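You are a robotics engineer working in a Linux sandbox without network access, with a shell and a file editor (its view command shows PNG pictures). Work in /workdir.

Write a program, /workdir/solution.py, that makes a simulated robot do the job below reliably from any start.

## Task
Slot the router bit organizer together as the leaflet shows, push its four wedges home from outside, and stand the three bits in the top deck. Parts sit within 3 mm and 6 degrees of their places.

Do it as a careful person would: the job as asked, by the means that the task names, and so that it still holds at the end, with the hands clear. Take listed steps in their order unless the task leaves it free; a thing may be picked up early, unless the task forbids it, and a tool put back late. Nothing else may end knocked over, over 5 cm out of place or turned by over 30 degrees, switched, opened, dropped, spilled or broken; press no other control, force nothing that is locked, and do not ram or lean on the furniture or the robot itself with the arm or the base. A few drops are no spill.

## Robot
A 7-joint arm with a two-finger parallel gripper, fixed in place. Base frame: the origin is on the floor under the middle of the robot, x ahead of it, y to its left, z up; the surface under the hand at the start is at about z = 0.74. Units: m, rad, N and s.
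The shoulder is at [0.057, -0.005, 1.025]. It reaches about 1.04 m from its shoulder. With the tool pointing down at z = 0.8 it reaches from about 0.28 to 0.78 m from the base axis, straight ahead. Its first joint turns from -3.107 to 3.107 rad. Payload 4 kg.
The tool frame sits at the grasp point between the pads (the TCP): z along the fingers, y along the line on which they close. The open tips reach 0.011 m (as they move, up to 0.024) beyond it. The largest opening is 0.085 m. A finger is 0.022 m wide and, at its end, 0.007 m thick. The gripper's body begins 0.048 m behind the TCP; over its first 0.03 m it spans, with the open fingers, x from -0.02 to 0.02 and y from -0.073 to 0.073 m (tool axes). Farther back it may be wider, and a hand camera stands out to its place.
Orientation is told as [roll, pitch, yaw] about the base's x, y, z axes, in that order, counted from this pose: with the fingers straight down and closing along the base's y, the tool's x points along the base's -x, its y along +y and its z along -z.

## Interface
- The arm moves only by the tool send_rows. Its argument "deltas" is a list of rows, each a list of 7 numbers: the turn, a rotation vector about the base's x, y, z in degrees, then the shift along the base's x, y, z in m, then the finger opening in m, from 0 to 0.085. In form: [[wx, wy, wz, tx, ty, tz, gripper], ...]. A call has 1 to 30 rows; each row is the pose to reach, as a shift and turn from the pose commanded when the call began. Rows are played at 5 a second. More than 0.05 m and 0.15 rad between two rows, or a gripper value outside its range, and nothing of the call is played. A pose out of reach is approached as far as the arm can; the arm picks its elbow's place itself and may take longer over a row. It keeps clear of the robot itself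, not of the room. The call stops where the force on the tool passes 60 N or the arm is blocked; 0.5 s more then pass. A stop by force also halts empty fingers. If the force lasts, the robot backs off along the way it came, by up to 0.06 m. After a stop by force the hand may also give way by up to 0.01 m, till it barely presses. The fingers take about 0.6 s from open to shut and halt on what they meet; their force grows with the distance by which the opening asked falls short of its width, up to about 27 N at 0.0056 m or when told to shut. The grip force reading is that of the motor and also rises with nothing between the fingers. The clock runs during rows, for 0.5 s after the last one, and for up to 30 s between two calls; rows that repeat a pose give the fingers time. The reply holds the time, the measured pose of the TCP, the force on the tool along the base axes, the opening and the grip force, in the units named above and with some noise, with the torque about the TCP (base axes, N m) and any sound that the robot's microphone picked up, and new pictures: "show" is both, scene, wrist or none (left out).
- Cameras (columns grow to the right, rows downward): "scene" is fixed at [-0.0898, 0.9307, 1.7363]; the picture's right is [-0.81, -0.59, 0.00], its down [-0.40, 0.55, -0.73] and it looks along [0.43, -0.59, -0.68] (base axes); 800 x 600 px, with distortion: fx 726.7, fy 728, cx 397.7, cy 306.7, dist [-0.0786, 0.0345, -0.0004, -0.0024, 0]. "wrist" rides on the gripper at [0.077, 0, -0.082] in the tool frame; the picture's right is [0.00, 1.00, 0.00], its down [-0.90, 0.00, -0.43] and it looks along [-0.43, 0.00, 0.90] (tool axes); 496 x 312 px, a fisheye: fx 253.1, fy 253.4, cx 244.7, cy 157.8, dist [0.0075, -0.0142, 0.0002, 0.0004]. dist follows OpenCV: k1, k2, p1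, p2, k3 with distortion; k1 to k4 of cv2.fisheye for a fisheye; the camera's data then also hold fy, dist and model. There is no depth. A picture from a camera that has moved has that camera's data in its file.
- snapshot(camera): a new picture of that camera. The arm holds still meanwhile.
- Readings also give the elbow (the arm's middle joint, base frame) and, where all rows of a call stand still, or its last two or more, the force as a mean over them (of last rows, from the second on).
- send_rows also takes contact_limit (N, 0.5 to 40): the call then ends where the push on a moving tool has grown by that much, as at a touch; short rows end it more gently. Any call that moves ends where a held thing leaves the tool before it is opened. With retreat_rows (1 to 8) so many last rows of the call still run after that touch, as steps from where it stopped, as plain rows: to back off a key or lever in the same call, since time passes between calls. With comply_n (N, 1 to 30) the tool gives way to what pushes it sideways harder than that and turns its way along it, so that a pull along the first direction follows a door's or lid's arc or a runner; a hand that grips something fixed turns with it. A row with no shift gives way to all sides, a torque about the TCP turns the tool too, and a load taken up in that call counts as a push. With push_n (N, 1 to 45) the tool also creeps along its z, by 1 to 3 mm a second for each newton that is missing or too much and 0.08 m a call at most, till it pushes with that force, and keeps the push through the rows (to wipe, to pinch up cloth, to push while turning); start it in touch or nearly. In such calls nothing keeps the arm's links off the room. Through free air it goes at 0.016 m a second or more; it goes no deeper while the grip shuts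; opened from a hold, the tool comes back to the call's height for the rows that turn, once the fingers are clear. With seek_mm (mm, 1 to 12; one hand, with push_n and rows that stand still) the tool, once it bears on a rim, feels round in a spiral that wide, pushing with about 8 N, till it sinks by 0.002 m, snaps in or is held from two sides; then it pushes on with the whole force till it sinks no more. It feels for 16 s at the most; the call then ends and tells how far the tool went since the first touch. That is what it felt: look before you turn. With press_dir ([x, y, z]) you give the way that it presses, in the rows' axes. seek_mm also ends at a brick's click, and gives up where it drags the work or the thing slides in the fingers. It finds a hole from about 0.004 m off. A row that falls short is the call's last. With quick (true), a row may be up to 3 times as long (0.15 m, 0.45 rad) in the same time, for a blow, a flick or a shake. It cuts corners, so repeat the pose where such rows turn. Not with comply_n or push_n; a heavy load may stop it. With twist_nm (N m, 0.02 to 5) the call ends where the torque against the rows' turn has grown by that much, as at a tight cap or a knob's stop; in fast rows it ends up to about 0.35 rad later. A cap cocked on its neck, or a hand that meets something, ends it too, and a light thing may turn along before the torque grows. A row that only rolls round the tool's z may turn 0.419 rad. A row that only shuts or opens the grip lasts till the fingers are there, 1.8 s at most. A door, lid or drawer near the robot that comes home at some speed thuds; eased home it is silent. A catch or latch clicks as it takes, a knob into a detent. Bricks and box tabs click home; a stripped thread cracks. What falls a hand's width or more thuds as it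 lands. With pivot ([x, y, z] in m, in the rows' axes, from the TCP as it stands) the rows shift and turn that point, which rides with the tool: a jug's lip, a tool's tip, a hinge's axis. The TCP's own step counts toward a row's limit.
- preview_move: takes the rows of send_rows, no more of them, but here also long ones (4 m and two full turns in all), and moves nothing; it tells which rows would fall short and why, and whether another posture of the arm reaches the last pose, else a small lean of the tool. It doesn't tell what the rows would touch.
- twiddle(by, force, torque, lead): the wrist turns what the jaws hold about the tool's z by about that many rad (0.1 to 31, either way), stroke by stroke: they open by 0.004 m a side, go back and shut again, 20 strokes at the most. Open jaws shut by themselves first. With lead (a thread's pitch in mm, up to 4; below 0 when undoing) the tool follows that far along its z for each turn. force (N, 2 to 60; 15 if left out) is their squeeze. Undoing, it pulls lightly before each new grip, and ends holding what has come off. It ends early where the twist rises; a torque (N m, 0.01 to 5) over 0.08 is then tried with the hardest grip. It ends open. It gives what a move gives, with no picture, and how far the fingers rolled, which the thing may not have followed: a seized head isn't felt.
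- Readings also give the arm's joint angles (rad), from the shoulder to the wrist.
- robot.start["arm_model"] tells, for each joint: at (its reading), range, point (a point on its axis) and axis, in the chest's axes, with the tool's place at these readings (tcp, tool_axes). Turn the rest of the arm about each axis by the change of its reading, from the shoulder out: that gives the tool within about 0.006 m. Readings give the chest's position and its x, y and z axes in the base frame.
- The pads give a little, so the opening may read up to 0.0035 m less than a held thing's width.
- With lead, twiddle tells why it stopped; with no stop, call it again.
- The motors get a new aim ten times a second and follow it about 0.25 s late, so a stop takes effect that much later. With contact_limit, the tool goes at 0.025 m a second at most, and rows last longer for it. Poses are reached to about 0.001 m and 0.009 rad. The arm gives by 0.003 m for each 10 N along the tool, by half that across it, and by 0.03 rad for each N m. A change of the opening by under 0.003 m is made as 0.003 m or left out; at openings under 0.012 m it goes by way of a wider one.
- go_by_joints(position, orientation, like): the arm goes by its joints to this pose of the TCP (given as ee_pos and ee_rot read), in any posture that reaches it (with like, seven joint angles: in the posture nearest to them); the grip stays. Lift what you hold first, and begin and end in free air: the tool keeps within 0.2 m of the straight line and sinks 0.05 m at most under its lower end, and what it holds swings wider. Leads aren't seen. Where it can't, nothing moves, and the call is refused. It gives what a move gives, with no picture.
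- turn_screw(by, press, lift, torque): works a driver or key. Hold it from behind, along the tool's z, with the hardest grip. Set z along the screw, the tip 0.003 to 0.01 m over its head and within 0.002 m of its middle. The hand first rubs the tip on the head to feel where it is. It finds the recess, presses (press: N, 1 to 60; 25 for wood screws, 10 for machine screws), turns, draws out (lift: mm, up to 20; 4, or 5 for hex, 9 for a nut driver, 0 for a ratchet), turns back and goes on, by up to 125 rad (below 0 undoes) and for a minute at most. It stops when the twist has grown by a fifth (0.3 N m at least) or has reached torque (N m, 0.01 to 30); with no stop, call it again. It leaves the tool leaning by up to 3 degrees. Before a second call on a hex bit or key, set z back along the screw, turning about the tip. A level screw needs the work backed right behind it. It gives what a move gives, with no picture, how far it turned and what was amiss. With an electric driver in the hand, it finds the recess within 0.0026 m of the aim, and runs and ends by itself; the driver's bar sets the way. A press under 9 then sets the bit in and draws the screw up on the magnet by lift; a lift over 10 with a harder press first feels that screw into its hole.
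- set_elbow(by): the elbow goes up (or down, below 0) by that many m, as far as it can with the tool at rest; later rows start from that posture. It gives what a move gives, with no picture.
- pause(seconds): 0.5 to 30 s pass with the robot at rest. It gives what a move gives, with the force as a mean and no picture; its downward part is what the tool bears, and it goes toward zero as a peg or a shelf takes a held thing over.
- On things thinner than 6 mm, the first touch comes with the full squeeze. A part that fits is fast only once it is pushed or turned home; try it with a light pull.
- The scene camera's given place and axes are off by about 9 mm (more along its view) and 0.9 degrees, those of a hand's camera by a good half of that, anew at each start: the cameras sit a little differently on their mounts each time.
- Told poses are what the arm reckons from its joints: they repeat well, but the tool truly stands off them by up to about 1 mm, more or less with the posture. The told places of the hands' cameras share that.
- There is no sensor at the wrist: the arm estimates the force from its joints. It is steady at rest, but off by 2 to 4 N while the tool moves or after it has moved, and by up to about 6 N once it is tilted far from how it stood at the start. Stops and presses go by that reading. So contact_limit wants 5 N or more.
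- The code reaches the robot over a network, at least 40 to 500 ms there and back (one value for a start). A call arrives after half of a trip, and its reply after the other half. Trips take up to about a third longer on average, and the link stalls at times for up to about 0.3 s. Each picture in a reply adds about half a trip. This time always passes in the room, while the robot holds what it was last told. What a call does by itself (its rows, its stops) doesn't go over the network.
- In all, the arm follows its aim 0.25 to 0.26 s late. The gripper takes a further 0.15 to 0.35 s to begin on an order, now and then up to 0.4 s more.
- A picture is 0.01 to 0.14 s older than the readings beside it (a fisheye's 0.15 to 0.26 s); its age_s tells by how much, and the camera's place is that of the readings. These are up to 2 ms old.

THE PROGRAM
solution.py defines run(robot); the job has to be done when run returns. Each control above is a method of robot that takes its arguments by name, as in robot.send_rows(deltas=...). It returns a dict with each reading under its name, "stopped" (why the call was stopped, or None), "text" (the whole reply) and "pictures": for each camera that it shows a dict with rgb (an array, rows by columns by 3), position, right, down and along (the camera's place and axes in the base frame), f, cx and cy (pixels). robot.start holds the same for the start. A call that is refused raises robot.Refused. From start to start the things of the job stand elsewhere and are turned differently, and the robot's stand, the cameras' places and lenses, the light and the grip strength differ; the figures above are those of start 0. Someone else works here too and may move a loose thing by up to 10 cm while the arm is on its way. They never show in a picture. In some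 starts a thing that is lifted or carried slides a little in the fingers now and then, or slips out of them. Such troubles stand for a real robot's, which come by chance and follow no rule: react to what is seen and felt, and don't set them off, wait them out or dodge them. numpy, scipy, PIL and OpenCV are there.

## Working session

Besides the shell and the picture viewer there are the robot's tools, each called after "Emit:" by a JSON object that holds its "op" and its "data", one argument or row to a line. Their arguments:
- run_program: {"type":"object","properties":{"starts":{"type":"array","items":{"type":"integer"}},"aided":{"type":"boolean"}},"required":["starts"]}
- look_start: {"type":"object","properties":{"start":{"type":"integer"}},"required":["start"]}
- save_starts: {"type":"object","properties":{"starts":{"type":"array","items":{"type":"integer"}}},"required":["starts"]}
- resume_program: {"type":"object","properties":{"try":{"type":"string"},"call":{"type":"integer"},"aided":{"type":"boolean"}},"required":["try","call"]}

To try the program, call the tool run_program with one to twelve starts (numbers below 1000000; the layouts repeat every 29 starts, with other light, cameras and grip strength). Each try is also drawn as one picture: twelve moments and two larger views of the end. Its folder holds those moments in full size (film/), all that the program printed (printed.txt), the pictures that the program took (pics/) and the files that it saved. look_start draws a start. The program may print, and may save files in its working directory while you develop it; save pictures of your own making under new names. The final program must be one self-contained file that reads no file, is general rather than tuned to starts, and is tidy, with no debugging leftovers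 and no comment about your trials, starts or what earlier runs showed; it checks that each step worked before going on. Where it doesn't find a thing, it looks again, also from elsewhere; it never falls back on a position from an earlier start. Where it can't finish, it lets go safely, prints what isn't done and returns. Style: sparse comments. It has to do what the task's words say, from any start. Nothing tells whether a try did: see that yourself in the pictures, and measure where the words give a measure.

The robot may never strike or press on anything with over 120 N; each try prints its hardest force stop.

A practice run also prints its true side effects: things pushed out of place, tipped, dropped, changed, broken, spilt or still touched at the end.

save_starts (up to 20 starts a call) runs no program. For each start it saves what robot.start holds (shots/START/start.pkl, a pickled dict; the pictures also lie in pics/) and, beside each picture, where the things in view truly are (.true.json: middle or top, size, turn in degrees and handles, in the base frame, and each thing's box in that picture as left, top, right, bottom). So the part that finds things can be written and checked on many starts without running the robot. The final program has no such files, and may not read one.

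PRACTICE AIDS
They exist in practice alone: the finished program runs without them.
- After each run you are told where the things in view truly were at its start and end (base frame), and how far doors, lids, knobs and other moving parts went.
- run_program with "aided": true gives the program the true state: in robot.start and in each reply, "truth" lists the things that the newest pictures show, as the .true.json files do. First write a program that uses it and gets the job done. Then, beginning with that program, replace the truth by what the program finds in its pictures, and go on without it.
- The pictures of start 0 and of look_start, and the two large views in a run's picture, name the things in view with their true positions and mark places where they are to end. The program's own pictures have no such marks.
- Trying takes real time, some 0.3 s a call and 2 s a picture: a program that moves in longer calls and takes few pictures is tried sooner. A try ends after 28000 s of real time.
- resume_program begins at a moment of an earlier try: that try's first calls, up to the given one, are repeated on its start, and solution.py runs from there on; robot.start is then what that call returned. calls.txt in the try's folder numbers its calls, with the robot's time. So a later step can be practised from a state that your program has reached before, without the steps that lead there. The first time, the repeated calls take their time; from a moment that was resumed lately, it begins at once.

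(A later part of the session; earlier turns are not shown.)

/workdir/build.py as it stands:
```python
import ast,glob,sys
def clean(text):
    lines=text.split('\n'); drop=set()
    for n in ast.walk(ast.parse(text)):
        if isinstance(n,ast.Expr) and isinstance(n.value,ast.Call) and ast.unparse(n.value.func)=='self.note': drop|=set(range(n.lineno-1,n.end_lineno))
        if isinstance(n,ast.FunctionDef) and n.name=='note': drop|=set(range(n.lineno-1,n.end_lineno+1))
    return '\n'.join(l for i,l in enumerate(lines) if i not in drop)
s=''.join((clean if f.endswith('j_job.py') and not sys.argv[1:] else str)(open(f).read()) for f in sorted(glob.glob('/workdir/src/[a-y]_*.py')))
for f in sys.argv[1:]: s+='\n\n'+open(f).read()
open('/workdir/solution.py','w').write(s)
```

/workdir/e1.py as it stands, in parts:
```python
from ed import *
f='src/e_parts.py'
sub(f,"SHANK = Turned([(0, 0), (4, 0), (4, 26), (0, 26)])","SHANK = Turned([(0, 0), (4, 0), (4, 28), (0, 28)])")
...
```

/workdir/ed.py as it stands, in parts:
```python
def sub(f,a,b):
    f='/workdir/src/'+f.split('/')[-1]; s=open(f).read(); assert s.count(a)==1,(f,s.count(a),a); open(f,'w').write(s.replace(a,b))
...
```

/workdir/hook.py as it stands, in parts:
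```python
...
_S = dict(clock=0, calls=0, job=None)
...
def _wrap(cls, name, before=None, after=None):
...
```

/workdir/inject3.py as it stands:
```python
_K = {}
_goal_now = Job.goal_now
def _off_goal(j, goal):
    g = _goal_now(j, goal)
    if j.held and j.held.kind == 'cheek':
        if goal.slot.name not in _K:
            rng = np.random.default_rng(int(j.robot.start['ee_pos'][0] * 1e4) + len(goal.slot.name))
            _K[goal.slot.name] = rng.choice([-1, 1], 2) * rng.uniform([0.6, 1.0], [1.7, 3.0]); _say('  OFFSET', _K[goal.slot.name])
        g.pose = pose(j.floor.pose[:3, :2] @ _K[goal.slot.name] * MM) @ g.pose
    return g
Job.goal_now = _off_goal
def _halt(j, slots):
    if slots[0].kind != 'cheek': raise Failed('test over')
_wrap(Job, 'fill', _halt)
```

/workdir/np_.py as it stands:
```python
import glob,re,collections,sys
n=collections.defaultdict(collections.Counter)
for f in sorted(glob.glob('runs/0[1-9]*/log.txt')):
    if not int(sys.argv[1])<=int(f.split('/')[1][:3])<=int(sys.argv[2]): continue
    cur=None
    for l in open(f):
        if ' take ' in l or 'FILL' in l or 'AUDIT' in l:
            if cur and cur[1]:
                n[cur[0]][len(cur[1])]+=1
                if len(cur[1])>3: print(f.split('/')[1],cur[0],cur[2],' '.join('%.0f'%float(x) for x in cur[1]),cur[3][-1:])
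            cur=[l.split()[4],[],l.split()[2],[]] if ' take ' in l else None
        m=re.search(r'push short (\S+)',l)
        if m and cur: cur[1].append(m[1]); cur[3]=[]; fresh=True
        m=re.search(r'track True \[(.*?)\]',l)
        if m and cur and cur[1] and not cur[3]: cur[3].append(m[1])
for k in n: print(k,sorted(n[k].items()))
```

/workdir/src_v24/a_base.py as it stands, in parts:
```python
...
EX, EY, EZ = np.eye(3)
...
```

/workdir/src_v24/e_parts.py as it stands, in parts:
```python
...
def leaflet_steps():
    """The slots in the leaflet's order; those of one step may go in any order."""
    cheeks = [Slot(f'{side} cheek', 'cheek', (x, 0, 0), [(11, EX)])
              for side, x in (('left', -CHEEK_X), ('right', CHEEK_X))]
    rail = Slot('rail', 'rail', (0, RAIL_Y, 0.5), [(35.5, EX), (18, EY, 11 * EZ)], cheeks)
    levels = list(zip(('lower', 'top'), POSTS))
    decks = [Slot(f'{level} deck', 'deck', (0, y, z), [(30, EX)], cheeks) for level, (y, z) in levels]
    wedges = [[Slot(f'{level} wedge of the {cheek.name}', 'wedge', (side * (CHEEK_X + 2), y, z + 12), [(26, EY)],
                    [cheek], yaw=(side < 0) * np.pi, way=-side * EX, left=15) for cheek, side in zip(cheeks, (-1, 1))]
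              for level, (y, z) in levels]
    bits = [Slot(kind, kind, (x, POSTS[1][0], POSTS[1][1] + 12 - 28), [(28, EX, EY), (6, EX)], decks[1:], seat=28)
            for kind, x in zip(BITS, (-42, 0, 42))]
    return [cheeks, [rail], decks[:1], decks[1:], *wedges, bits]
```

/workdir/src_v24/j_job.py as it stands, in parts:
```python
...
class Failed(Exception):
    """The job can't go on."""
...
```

```bash
cd /workdir && python - <<'E'
from ed import sub
sub('src/e_parts.py', "(x, 0, 0), [(11, EX)])", "(x, 0, 0), [(11, EX, 0.6 * EY)])")
E
grep -n "_wrap" hook.py | head -5; sed -n 1,40p hook.py; python np_.py 48 48; grep -h OFFSET runs/048*/log.txt
```

```text
35:def _wrap(cls, name, before=None, after=None):
45:_wrap(Fit, '_judge', after=lambda f, x, r: _fits.append(f) or _fits.__delitem__(slice(0, -4)))
46:_wrap(Job, 'look', after=lambda j, x, v: _looks.append(dict(_state(j), area=None, hand=v.hand, truth=_S.get('truth'), opening=j.arm.opening, clock=_S['clock'])))
47:_wrap(Job, 'audit', lambda j: _say('AUDIT'))
49:_wrap(Job, 'fill', _fill0)
import pickle, time, traceback, base64, zlib
_log = open('log.txt', 'w'); _looks = []; _states = []
np.set_printoptions(precision=2, suppress=True, linewidth=200)
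def _six(v): return np.round(np.r_[np.array(v[:3]) * 1e3, np.array(v[3:6]) / DEG], 2)
_S = dict(clock=0, calls=0, job=None)
def _say(*a): print('%.0f c%d p%d' % (_S['clock'], _S['calls'], len(_looks)), *a, file=_log, flush=True)
def _state(j):
    return dict(mount=j.mount.tolist(), colour=j.colour.tolist(), floor=j.floor.pose.tolist() if j.floor else None, loose=[(b.kind, b.pose.tolist()) for b in j.loose],
                scenery=[(b.kind, b.pose.tolist()) for b in j.scenery], slots=[s.body.pose.tolist() if s.body else None for s in j.slots],
                held=(j.held.kind, j.seat.tolist()) if j.held else None, aim=j.arm.aim.tolist(), grip=j.arm.grip, calls=_S['calls'], fallen=bool(j.loose and j.fallen is j.loose[-1]),
                area=None if j.area is None else (j.plan.xy[0, 0].tolist(), j.plan.xy[-1, -1].tolist(), *[base64.b64encode(zlib.compress(m.tobytes())).decode() for m in (j.area, j.bare)]))
def _restore(j, s):
    j.mount[:] = s['mount']; j.colour = np.array(s['colour']); j.floor = part('floor', np.array(s['floor']))
    j.loose = [part(k, np.array(T)) for k, T in s['loose']]; j.scenery = [part(k, np.array(T)) for k, T in s['scenery']]
    for sl, T in zip(j.slots, s['slots']): sl.body = None if T is None else part(sl.kind, np.array(T))
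    j.fallen = j.loose[-1] if s.get('fallen') else None
    j.arm.aim = np.array(s['aim']); j.arm.grip = s['grip']; _S['calls'] = s['calls']
    if s['held']: j.held = part(s['held'][0]); j.seat = np.array(s['held'][1]); j.check_hold()
    j.plan = Plan(s['area'][0], np.array(s['area'][1]) + .002, .004); j.area, j.bare = [np.frombuffer(zlib.decompress(base64.b64decode(m)), bool).reshape(j.plan.xy.shape[:2]) for m in s['area'][2:]]
class _Robot:
    def __init__(self, r): self._r = r; self.start = r.start; self.Refused = r.Refused
    def __getattr__(self, n):
        def f(**k):
            try: r = getattr(self._r, n)(**k)
            except self.Refused as e: _say('REFUSED', n, str(e)[:200]); raise
            _S['calls'] += 1; _S['clock'] = r.get('clock', _S['clock']); _S['reply'] = r
            if 'truth' in r: _S['truth'] = r['truth']
            if n == 'go_by_joints': _say('  jump', np.array(r['joint angles']))
            t = r.get('text', '')
            if r.get('stopped'): _say('  STOP', str(r['stopped'])[:90], 'F', np.array(r['force']))
            for l in t.split('\n'):
                if any(w in l for w in ('sound', 'short', 'click', 'thud')): _say('  TEXT', l[:200])
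            return r
        return f
def _wrap(cls, name, before=None, after=None):
    if not hasattr(cls, name): return
    f = getattr(cls, name)
    def g(self, *a, **k):
        x = before(self, *a, **k) if before else None
        r = f(self, *a, **k)
048_start190 cheek p9 13 12 11 10 9 8 8 7 9 8 7 6 9 7 6 5 []
048_start190 cheek p25 12 11 10 10 10 9 8 7 9 8 7 6 ['-0.19  0.2   0.06  0.02  0.05 -0.01']
048_start190 cheek p40 12 12 11 11 9 9 7 6 7 7 6 5 ['-0.24  0.11  0.07 -0.01  0.09  0.02']
048_start190 cheek p56 12 11 10 10 10 10 8 7 9 7 6 6 8 7 5 3 []
048_start190 cheek p73 11 11 11 10 -1 ['-0.16 -0.92  0.06 -0.05 -0.18  0.32']
048_start193 cheek p9 12 11 11 10 10 9 9 8 10 9 8 8 7 6 5 5 [' 0.11 -0.06  0.5  -0.01 -0.37  0.01']
048_start193 cheek p41 13 13 12 12 12 12 12 12 12 12 12 12 12 12 12 12 12 11 11 11 [' 0.02 -0.01  0.04 -0.06  0.02  0.1 ']
048_start193 cheek p56 12 12 12 12 10 10 10 10 10 10 9 9 9 9 9 9 [' 0.01  0.18 -0.12 -0.02 -0.03  0.  ']
048_start193 cheek p71 12 12 11 11 11 11 11 11 11 11 11 11 11 11 11 11 10 10 10 10 []
048_start193 cheek p86 11 11 12 11 11 11 11 11 11 11 11 11 11 11 10 10 10 10 10 10 []
048_start193 cheek p101 11 11 11 11 11 11 11 11 11 11 11 11 11 10 10 10 10 10 10 10 []
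048_start193 cheek p116 12 12 12 12 11 11 11 11 11 11 11 11 11 11 11 11 11 11 11 11 []
048_start193 cheek p131 9 9 9 9 9 9 9 9 9 9 9 9 9 8 8 8 7 7 6 6 []
048_start193 cheek p146 11 11 11 11 11 11 10 10 10 11 10 10 10 10 10 10 10 10 10 10 []
048_start193 cheek p161 11 10 10 10 10 10 10 10 10 10 10 10 10 10 10 10 9 10 9 10 []
048_start193 cheek p176 11 11 11 11 11 11 11 11 11 11 11 11 11 10 10 10 10 10 10 10 []
048_start193 cheek p191 11 11 11 11 -0 ['-0.3  -1.09  0.13  0.05 -0.06 -0.48']
048_start194 cheek p18 12 12 12 11 12 12 12 11 11 11 0 ['-1.92 -2.11 -0.11  0.02 -0.01 -0.66']
cheek [(1, 6), (2, 1), (3, 2), (5, 2), (11, 1), (12, 2), (16, 4), (20, 9)]
104 c43 p14   OFFSET [-1.59  2.52]
136 c65 p23   OFFSET [-0.93  1.19]
102 c40 p14   OFFSET [1.37 1.7 ]
138 c62 p23   OFFSET [1.31 1.32]
99 c34 p14   OFFSET [ 1.33 -2.95]
810 c317 p90   OFFSET [-1.23  1.17]
106 c37 p14   OFFSET [-1.53  1.29]
145 c59 p23   OFFSET [ 0.81 -1.81]
102 c40 p14   OFFSET [-0.81 -1.63]
324 c138 p46   OFFSET [-1.19 -2.66]
100 c34 p14   OFFSET [-1.42  1.55]
157 c60 p23   OFFSET [-1.13 -1.66]
```

```bash
cd /workdir && cat >> inject3.py <<'E'
def _cap(j, *a):
    if _S['clock'] > 420: raise Failed('time cap')
_wrap(Job, 'wiggle', _cap)
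E
python build.py hook.py inject3.py && python -c "import solution"
```

```text
(no output)
```

Emit:
{"op": "run_program", "data": {
  "starts": [186,187,190,192,193,194],
  "aided": true
}}

```text
start 186: the program ran to its end; ended at 153 s after 75 calls; force stops 0; side effects: none; picture: runs/049_start186/film.png
truly, at the start (base frame, m): organizer floor middle [0.535, 0.133, 0.748], turned -8.0 degrees; stepped cheek middle [0.491, 0.295, 0.798], turned -90.0 degrees; stepped cheek middle [0.491, 0.355, 0.798], turned -90.0 degrees; notched rail middle [0.417, 0.521, 0.758], turned 168.0 degrees; drilled deck middle [0.539, -0.424, 0.746], turned 104.0 degrees; locking wedge middle [0.339, -0.157, 0.75], turned -66.0 degrees; locking wedge middle [0.474, -0.043, 0.752], turned -171.0 degrees; drilled deck middle [0.411, -0.323, 0.746], turned -95.0 degrees; locking wedge middle [0.47, -0.137, 0.75], turned 78.0 degrees; locking wedge middle [0.506, -0.252, 0.75], turned -33.0 degrees; red router bit middle [0.515, -0.145, 0.762], turned -109.0 degrees; yellow router bit middle [0.571, -0.211, 0.765], turned -148.0 degrees; blue router bit middle [0.64, -0.114, 0.766], turned 161.0 degrees; leaflet middle [0.817, 0.098, 0.873], turned -87.0 degrees
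truly, at the end (base frame, m): organizer floor middle [0.533, 0.133, 0.748], turned -9.0 degrees; stepped cheek middle [0.458, 0.142, 0.799], turned -9.0 degrees; stepped cheek middle [0.607, 0.119, 0.798], turned -9.0 degrees; notched rail middle [0.417, 0.521, 0.758], turned 168.0 degrees; drilled deck middle [0.539, -0.424, 0.746], turned 104.0 degrees; locking wedge middle [0.339, -0.157, 0.75], turned -66.0 degrees; locking wedge middle [0.474, -0.043, 0.752], turned -171.0 degrees; drilled deck middle [0.411, -0.323, 0.746], turned -95.0 degrees; locking wedge middle [0.47, -0.137, 0.75], turned 78.0 degrees; locking wedge middle [0.506, -0.252, 0.75], turned -33.0 degrees; red router bit middle [0.515, -0.145, 0.762], turned -109.0 degrees; yellow router bit middle [0.571, -0.211, 0.765], turned -148.0 degrees; blue router bit middle [0.64, -0.114, 0.766], turned 161.0 degrees; leaflet middle [0.817, 0.098, 0.873], turned -87.0 degrees
Stopped: test over.
Not done: rail, lower deck, top deck, lower wedge of the left cheek, lower wedge of the right cheek, top wedge of the left cheek, top wedge of the right cheek, red bit, yellow bit, blue bit

start 187: the program ran to its end; ended at 182 s after 80 calls; force stops 0; side effects: none; picture: runs/049_start187/film.png
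truly, at the start (base frame, m): organizer floor middle [0.496, 0.107, 0.748], turned 9.0 degrees; stepped cheek middle [0.442, 0.295, 0.798], turned -90.0 degrees; stepped cheek middle [0.442, 0.355, 0.798], turned -90.0 degrees; notched rail middle [0.544, 0.54, 0.758], turned -162.0 degrees; drilled deck middle [0.31, -0.101, 0.746], turned -77.0 degrees; locking wedge middle [0.477, -0.04, 0.752], turned -76.0 degrees; locking wedge middle [0.664, -0.29, 0.75], turned 111.0 degrees; drilled deck middle [0.365, -0.4, 0.746], turned 28.0 degrees; locking wedge middle [0.67, -0.339, 0.75], turned 177.0 degrees; locking wedge middle [0.549, -0.114, 0.751], turned 38.0 degrees; red router bit middle [0.321, -0.289, 0.762], turned 111.0 degrees; yellow router bit middle [0.51, -0.241, 0.765], turned -152.0 degrees; blue router bit middle [0.564, -0.064, 0.766], turned 54.0 degrees
truly, at the end (base frame, m): organizer floor middle [0.5, 0.108, 0.748], turned 9.0 degrees; stepped cheek middle [0.426, 0.092, 0.799], turned 10.0 degrees; stepped cheek middle [0.574, 0.117, 0.798], turned 10.0 degrees; notched rail middle [0.544, 0.54, 0.758], turned -162.0 degrees; drilled deck middle [0.31, -0.101, 0.746], turned -77.0 degrees; locking wedge middle [0.477, -0.04, 0.752], turned -76.0 degrees; locking wedge middle [0.664, -0.29, 0.75], turned 111.0 degrees; drilled deck middle [0.365, -0.4, 0.746], turned 28.0 degrees; locking wedge middle [0.67, -0.339, 0.75], turned 177.0 degrees; locking wedge middle [0.549, -0.114, 0.751], turned 38.0 degrees; red router bit middle [0.321, -0.289, 0.762], turned 111.0 degrees; yellow router bit middle [0.51, -0.241, 0.765], turned -152.0 degrees; blue router bit middle [0.564, -0.064, 0.766], turned 54.0 degrees; leaflet middle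 [0.759, 0.03, 0.873], turned -87.0 degrees
Stopped: test over.
Not done: rail, lower deck, top deck, lower wedge of the left cheek, lower wedge of the right cheek, top wedge of the left cheek, top wedge of the right cheek, red bit, yellow bit, blue bit

start 190: the program ran to its end; ended at 455 s after 175 calls; force stops 0; side effects: none; picture: runs/049_start190/film.png
truly, at the start (base frame, m): organizer floor middle [0.421, -0.009, 0.748], turned -113.0 degrees; stepped cheek middle [0.441, 0.195, 0.798], turned -90.0 degrees; stepped cheek middle [0.441, 0.255, 0.798], turned -90.0 degrees; notched rail middle [0.44, 0.339, 0.758], turned -13.0 degrees; drilled deck middle [0.303, -0.353, 0.746], turned 97.0 degrees; locking wedge middle [0.568, -0.052, 0.75], turned 94.0 degrees; locking wedge middle [0.529, -0.228, 0.75], turned 21.0 degrees; drilled deck middle [0.422, -0.388, 0.746], turned -90.0 degrees; locking wedge middle [0.506, -0.341, 0.75], turned 76.0 degrees; locking wedge middle [0.579, -0.474, 0.75], turned -58.0 degrees; red router bit middle [0.417, -0.183, 0.764], turned -178.0 degrees; yellow router bit middle [0.74, -0.335, 0.765], turned 157.0 degrees; blue router bit middle [0.471, -0.183, 0.768], turned 144.0 degrees
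truly, at the end (base frame, m): organizer floor middle [0.419, -0.011, 0.748], turned -114.0 degrees; stepped cheek middle [0.441, 0.195, 0.798], turned -90.0 degrees; stepped cheek middle [0.431, 0.067, 0.809], turned -113.0 degrees; notched rail middle [0.44, 0.339, 0.758], turned -13.0 degrees; drilled deck middle [0.303, -0.353, 0.746], turned 97.0 degrees; locking wedge middle [0.568, -0.052, 0.75], turned 94.0 degrees; locking wedge middle [0.529, -0.228, 0.75], turned 21.0 degrees; drilled deck middle [0.422, -0.388, 0.746], turned -90.0 degrees; locking wedge middle [0.506, -0.341, 0.75], turned 76.0 degrees; locking wedge middle [0.579, -0.474, 0.75], turned -58.0 degrees; red router bit middle [0.417, -0.183, 0.764], turned -178.0 degrees; yellow router bit middle [0.74, -0.335, 0.765], turned 157.0 degrees; blue router bit middle [0.471, -0.183, 0.768], turned 144.0 degrees; leaflet middle [0.759, -0.023, 0.873], turned -76.0 degrees
Stopped: time cap.
Not done: left cheek, right cheek, rail, lower deck, top deck, lower wedge of the left cheek, lower wedge of the right cheek, top wedge of the left cheek, top wedge of the right cheek, red bit, yellow bit, blue bit

start 192: the program ran to its end; ended at 176 s after 71 calls; force stops 0; side effects: none; picture: runs/049_start192/film.png
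truly, at the start (base frame, m): organizer floor middle [0.404, 0.045, 0.748], turned -89.0 degrees; stepped cheek middle [0.441, 0.195, 0.798], turned -90.0 degrees; stepped cheek middle [0.441, 0.255, 0.798], turned -90.0 degrees; notched rail middle [0.477, 0.307, 0.758], turned -175.0 degrees; drilled deck middle [0.361, -0.388, 0.746], turned 20.0 degrees; locking wedge middle [0.542, -0.172, 0.752], turned 130.0 degrees; locking wedge middle [0.476, -0.288, 0.75], turned -128.0 degrees; drilled deck middle [0.518, -0.483, 0.746], turned 90.0 degrees; locking wedge middle [0.345, -0.284, 0.75], turned 172.0 degrees; locking wedge middle [0.484, -0.137, 0.752], turned 6.0 degrees; red router bit middle [0.63, -0.436, 0.762], turned 26.0 degrees; yellow router bit middle [0.366, -0.15, 0.767], turned 16.0 degrees; blue router bit middle [0.688, -0.369, 0.766], turned -162.0 degrees; leaflet middle [0.731, -0.054, 0.873], turned -90.0 degrees
truly, at the end (base frame, m): organizer floor middle [0.404, 0.046, 0.748], turned -90.0 degrees; stepped cheek middle [0.4, 0.121, 0.798], turned -90.0 degrees; stepped cheek middle [0.401, -0.029, 0.799], turned -89.0 degrees; notched rail middle [0.477, 0.307, 0.758], turned -175.0 degrees; drilled deck middle [0.361, -0.388, 0.746], turned 20.0 degrees; locking wedge middle [0.542, -0.172, 0.752], turned 130.0 degrees; locking wedge middle [0.476, -0.288, 0.75], turned -128.0 degrees; drilled deck middle [0.518, -0.483, 0.746], turned 90.0 degrees; locking wedge middle [0.345, -0.284, 0.75], turned 172.0 degrees; locking wedge middle [0.484, -0.137, 0.752], turned 6.0 degrees; red router bit middle [0.63, -0.436, 0.762], turned 26.0 degrees; yellow router bit middle [0.366, -0.15, 0.767], turned 16.0 degrees; blue router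 bit middle [0.688, -0.369, 0.766], turned -162.0 degrees; leaflet middle [0.731, -0.054, 0.873], turned -90.0 degrees
Stopped: test over.
Not done: rail, lower deck, top deck, lower wedge of the left cheek, lower wedge of the right cheek, top wedge of the left cheek, top wedge of the right cheek, red bit, yellow bit, blue bit

start 193: the program ran to its end; ended at 295 s after 114 calls; force stops 0; side effects: none; picture: runs/049_start193/film.png
truly, at the start (base frame, m): organizer floor middle [0.286, 0.402, 0.748], turned -129.0 degrees; stepped cheek middle [0.174, 0.591, 0.798], turned -45.0 degrees; stepped cheek middle [0.132, 0.634, 0.798], turned -45.0 degrees; notched rail middle [0.084, 0.752, 0.758], turned -114.0 degrees; drilled deck middle [0.431, 0.137, 0.746], turned -52.0 degrees; locking wedge middle [0.501, 0.316, 0.751], turned 133.0 degrees; locking wedge middle [0.537, 0.153, 0.75], turned -91.0 degrees; drilled deck middle [0.689, 0.159, 0.746], turned 31.0 degrees; locking wedge middle [0.552, 0.239, 0.75], turned -43.0 degrees; locking wedge middle [0.493, 0.378, 0.752], turned -32.0 degrees; red router bit middle [0.415, 0.538, 0.762], turned 119.0 degrees; yellow router bit middle [0.489, 0.24, 0.765], turned -18.0 degrees; blue router bit middle [0.585, 0.052, 0.766], turned -145.0 degrees
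truly, at the end (base frame, m): organizer floor middle [0.288, 0.399, 0.748], turned -129.0 degrees; stepped cheek middle [0.243, 0.339, 0.798], turned 51.0 degrees; stepped cheek middle [0.338, 0.455, 0.799], turned 51.0 degrees; notched rail middle [0.084, 0.752, 0.758], turned -114.0 degrees; drilled deck middle [0.431, 0.137, 0.746], turned -52.0 degrees; locking wedge middle [0.501, 0.316, 0.751], turned 133.0 degrees; locking wedge middle [0.537, 0.153, 0.75], turned -91.0 degrees; drilled deck middle [0.689, 0.159, 0.746], turned 31.0 degrees; locking wedge middle [0.552, 0.239, 0.75], turned -43.0 degrees; locking wedge middle [0.493, 0.378, 0.752], turned -32.0 degrees; red router bit middle [0.415, 0.538, 0.762], turned 119.0 degrees; yellow router bit middle [0.489, 0.24, 0.765], turned -18.0 degrees; blue router bit middle [0.585, 0.052, 0.766], turned -145.0 degrees; leaflet middle [0.618, 0.609, 0.873], turned -38.0 degrees
Stopped: test over.
Not done: rail, lower deck, top deck, lower wedge of the left cheek, lower wedge of the right cheek, top wedge of the left cheek, top wedge of the right cheek, red bit, yellow bit, blue bit

start 194: the program ran to its end; ended at 220 s after 82 calls; force stops 0; side effects: none; picture: runs/049_start194/film.png
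truly, at the start (base frame, m): organizer floor middle [0.33, 0.5, 0.748], turned 136.0 degrees; stepped cheek middle [0.174, 0.591, 0.798], turned -45.0 degrees; stepped cheek middle [0.132, 0.634, 0.798], turned -45.0 degrees; notched rail middle [0.072, 0.797, 0.758], turned -92.0 degrees; drilled deck middle [0.433, 0.122, 0.746], turned -43.0 degrees; locking wedge middle [0.67, 0.372, 0.75], turned 94.0 degrees; locking wedge middle [0.237, 0.299, 0.75], turned -28.0 degrees; drilled deck middle [0.51, 0.27, 0.747], turned 166.0 degrees; locking wedge middle [0.721, 0.318, 0.75], turned -87.0 degrees; locking wedge middle [0.61, 0.076, 0.75], turned 18.0 degrees; red router bit middle [0.706, 0.468, 0.762], turned -162.0 degrees; yellow router bit middle [0.657, 0.207, 0.765], turned 114.0 degrees; blue router bit middle [0.558, 0.125, 0.766], turned 49.0 degrees
truly, at the end (base frame, m): organizer floor middle [0.326, 0.501, 0.748], turned 136.0 degrees; stepped cheek middle [0.27, 0.551, 0.799], turned -44.0 degrees; stepped cheek middle [0.378, 0.447, 0.799], turned -44.0 degrees; notched rail middle [0.072, 0.797, 0.758], turned -92.0 degrees; drilled deck middle [0.433, 0.122, 0.746], turned -43.0 degrees; locking wedge middle [0.67, 0.372, 0.75], turned 94.0 degrees; locking wedge middle [0.237, 0.299, 0.75], turned -28.0 degrees; drilled deck middle [0.51, 0.27, 0.747], turned 166.0 degrees; locking wedge middle [0.721, 0.318, 0.75], turned -87.0 degrees; locking wedge middle [0.61, 0.076, 0.75], turned 18.0 degrees; red router bit middle [0.706, 0.468, 0.762], turned -162.0 degrees; yellow router bit middle [0.657, 0.207, 0.765], turned 114.0 degrees; blue router bit middle [0.558, 0.125, 0.766], turned 49.0 degrees; leaflet middle [0.534, 0.666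, 0.873], turned -39.0 degrees
Stopped: test over.
Not done: rail, lower deck, top deck, lower wedge of the left cheek, lower wedge of the right cheek, top wedge of the left cheek, top wedge of the right cheek, red bit, yellow bit, blue bit
```

```bash
cd /workdir && python np_.py 49 49; grep -h "push short\|OFFSET\|miss \|track" runs/049_start190/log.txt | head -60
```

```text
049_start190 cheek p9 13 12 12 10 9 8 7 6 8 6 6 5 [' 0.1  -0.09  0.17  0.08  0.05 -0.01']
049_start190 cheek p25 12 11 9 8 8 7 6 6 8 7 5 5 7 5 3 []
049_start193 cheek p9 12 12 12 12 11 10 10 -2 ['-0.34 -0.98  0.61 -0.07 -0.57  0.39']
049_start193 cheek p20 12 12 12 12 12 12 12 12 12 12 12 1 ['-0.6  -1.27  0.24  0.06 -0.08 -0.47']
049_start194 cheek p18 12 12 12 12 12 12 1 ['-1.45 -1.9   0.01 -0.03 -0.01 -0.42']
cheek [(1, 3), (2, 3), (3, 1), (7, 1), (8, 1), (12, 2), (15, 1)]
98 c34 p14   track True [ 0.09  0.25  0.35 -0.06 -0.02  0.03]
98 c34 p14   OFFSET [ 1.33 -2.95]
98 c34 p14    miss astray 3.34 short 42.75 F 0
101 c36 p15   track True [-0.13  0.1  -0.17  0.02 -0.1  -0.04]
101 c36 p15    miss astray 0.46 short 14.86 F 0
104 c37 p15    push short 12.58 off [-0.07  0.11 12.58] rot [0.   0.17 0.  ] F [-1.1 -0.4  2.5]
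113 c39 p15    push short 11.78 off [ 0.06  0.06 11.78] rot [0.   0.17 0.  ] F [-0.5  0.3 -0.2]
121 c41 p15    push short 11.59 off [ 1.06 -0.94 11.59] rot [-0.11 -0.   -0.05] F [0.8 0.6 1.5]
130 c43 p15    push short 10.19 off [ 0.99 -0.35 10.19] rot [-0.11 -0.06  0.  ] F [-0.9  0.7  0.1]
130 c44 p16   track True [ 0.27 -0.09  0.18  0.03  0.05  0.04]
130 c44 p16    miss astray 0.83 short 9.96 F 0
133 c46 p17   track True [ 0.2  -0.07 -0.08 -0.04  0.01 -0.01]
133 c46 p17    miss astray 1.64 short 15.4 F 0
136 c47 p17    push short 9.07 off [-1.28  0.46  9.07] rot [ 0.01  0.11 -0.03] F [-0.9 -1.   2.6]
144 c49 p17    push short 8.07 off [-1.3   0.24  8.07] rot [ 0.01  0.11 -0.03] F [-2.2 -1.2  0.2]
153 c51 p17    push short 7.37 off [-1.56  0.12  7.37] rot [0.01 0.11 0.03] F [-0.7 -1.1  0. ]
162 c53 p17    push short 6.47 off [-0.81  0.11  6.47] rot [ 0.01  0.11 -0.03] F [ 0.2 -0.8 -0.7]
162 c54 p18   track True [-0.1  -0.    0.2   0.04  0.    0.  ]
162 c54 p18    miss astray 5.8 short 6.3 F 0
164 c56 p19   track True [ 0.14  0.16 -0.28 -0.02 -0.08 -0.05]
164 c56 p19    miss astray 1.04 short 15.47 F 0
168 c57 p19    push short 7.95 off [-0.14 -0.13  7.95] rot [ 0.15 -0.21  0.09] F [ 0.1 -0.8  2.4]
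177 c59 p19    push short 6.47 off [ 0.1  -0.01  6.47] rot [ 0.03 -0.33  0.04] F [-2.3 -1.2  0. ]
185 c61 p19    push short 6.25 off [ 0.26 -1.    6.25] rot [ 0.15 -0.33  0.1 ] F [-1.9 -1.2  1.2]
194 c63 p19    push short 4.85 off [ 0.87 -0.42  4.85] rot [ 0.15 -0.33  0.04] F [-1.  -1.  -0.7]
194 c64 p20   track True [ 0.1  -0.09  0.17  0.08  0.05 -0.01]
194 c64 p20    miss astray 1.57 short -46.18 F 0
202 c69 p22   track True [ 0.33 -0.26 -0.2  -0.12  0.08 -0.11]
229 c81 p25   track True [-0.19  0.1  -0.18 -0.01 -0.06  0.04]
256 c94 p30   track True [ 0.05 -0.34  0.09  0.11 -0.13  0.04]
256 c94 p30    miss astray 4.01 short 42.38 F 0
259 c96 p31   track True [ 0.13  0.2   0.12 -0.08  0.19 -0.02]
259 c96 p31    miss astray 0.63 short 14.61 F 0
262 c97 p31    push short 11.98 off [-0.68  0.   11.98] rot [-0.22  0.19  0.05] F [ 0.  -0.8  0.9]
271 c99 p31    push short 10.88 off [-0.   -0.21 10.88] rot [-0.22  0.07  0.11] F [-0.6  0.1  0.5]
279 c101 p31    push short 8.98 off [-0.62 -0.04  8.98] rot [-0.22  0.07  0.11] F [-0.9 -0.2  1. ]
288 c103 p31    push short 8.27 off [ 0.16 -0.97  8.27] rot [-0.11 -0.1   0.11] F [ 0.  -1.4 -0.9]
288 c104 p32   track True [ 0.14  0.12  0.13  0.08 -0.14 -0.  ]
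288 c104 p32    miss astray 1.16 short 8.33 F 0
291 c106 p33   track True [ 0.06  0.14 -0.18 -0.06  0.   -0.01]
291 c106 p33    miss astray 0.73 short 15.7 F 0
294 c107 p33    push short 8.29 off [0.09 0.56 8.29] rot [-0.12  0.04  0.12] F [-1.  -1.6  1.8]
303 c109 p33    push short 7.21 off [0.07 0.19 7.21] rot [-0.24  0.04  0.12] F [-0.3 -0.9  1.5]
311 c111 p33    push short 6.09 off [0.1  0.24 6.09] rot [-0.12  0.04  0.06] F [-0.4  0.1 -0.1]
320 c113 p33    push short 5.59 off [-0.19 -0.11  5.59] rot [-0.12  0.04  0.06] F [-0.2 -1.7  1.3]
320 c114 p34   track True [-0.06 -0.17  0.08 -0.    0.11 -0.02]
320 c114 p34    miss astray 8.58 short 4.82 F 0
323 c116 p35   track True [ 0.11  0.11 -0.06  0.05 -0.09  0.03]
323 c116 p35    miss astray 1.43 short 15.34 F 0
326 c117 p35    push short 7.93 off [-0.62  0.21  7.93] rot [-0.16  0.13 -0.3 ] F [-1.1  0.3  1.3]
335 c119 p35    push short 6.74 off [0.05 0.15 6.74] rot [-0.22  0.02 -0.29] F [-0.3  0.1  0.3]
343 c121 p35    push short 5.25 off [ 0.51 -0.49  5.25] rot [-0.27  0.02 -0.29] F [-1.6 -0.1  1. ]
352 c123 p35    push short 4.73 off [ 0.7  -0.59  4.73] rot [-0.16  0.01 -0.41] F [-0.9 -1.4  2.8]
352 c124 p36   track True [ 0.86 -0.4   0.13  0.03  0.03 -0.15]
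352 c124 p36    miss astray 9.9 short 3.97 F 0
355 c126 p37   track True [ 0.33 -0.27  0.01 -0.15  0.1  -0.12]
355 c126 p37    miss astray 1.09 short 14.3 F 0
358 c127 p37    push short 7.07 off [-0.65  0.31  7.07] rot [-0.12  0.11 -0.01] F [-0.1  0.6  1.8]
367 c129 p37    push short 4.79 off [-0.02 -1.29  4.79] rot [-0.23 -0.06  0.02] F [-1.   1.   0.2]
375 c131 p37    push short 2.66 off [-0.93 -0.6   2.66] rot [-0.06  0.17  0.04] F [-0.3 -1.4  1.9]
```

```bash
cd /workdir && python build.py && python -c "import solution" && awk 'length>120' solution.py | wc -l && wc -l solution.py && grep -n "note(\|truth\|open(\|pickle\|_say" solution.py | head; python -m pyflakes solution.py 2>&1 | head; rm -rf src_v25; cp -r src src_v25; cp solution.py solution_v25.py
```

```text
0
2283 solution.py
1103:        self.note(robot.start)
1106:    def note(self, reply):
1120:                self.note(self.robot.send_rows(deltas=np.round(rows, 6).tolist(), **options))
1141:            self.note(self.robot.go_by_joints(position=T[:3, 3].tolist(), orientation=[float(a) for a in euler(T)],
python3.13: No module named pyflakes
```

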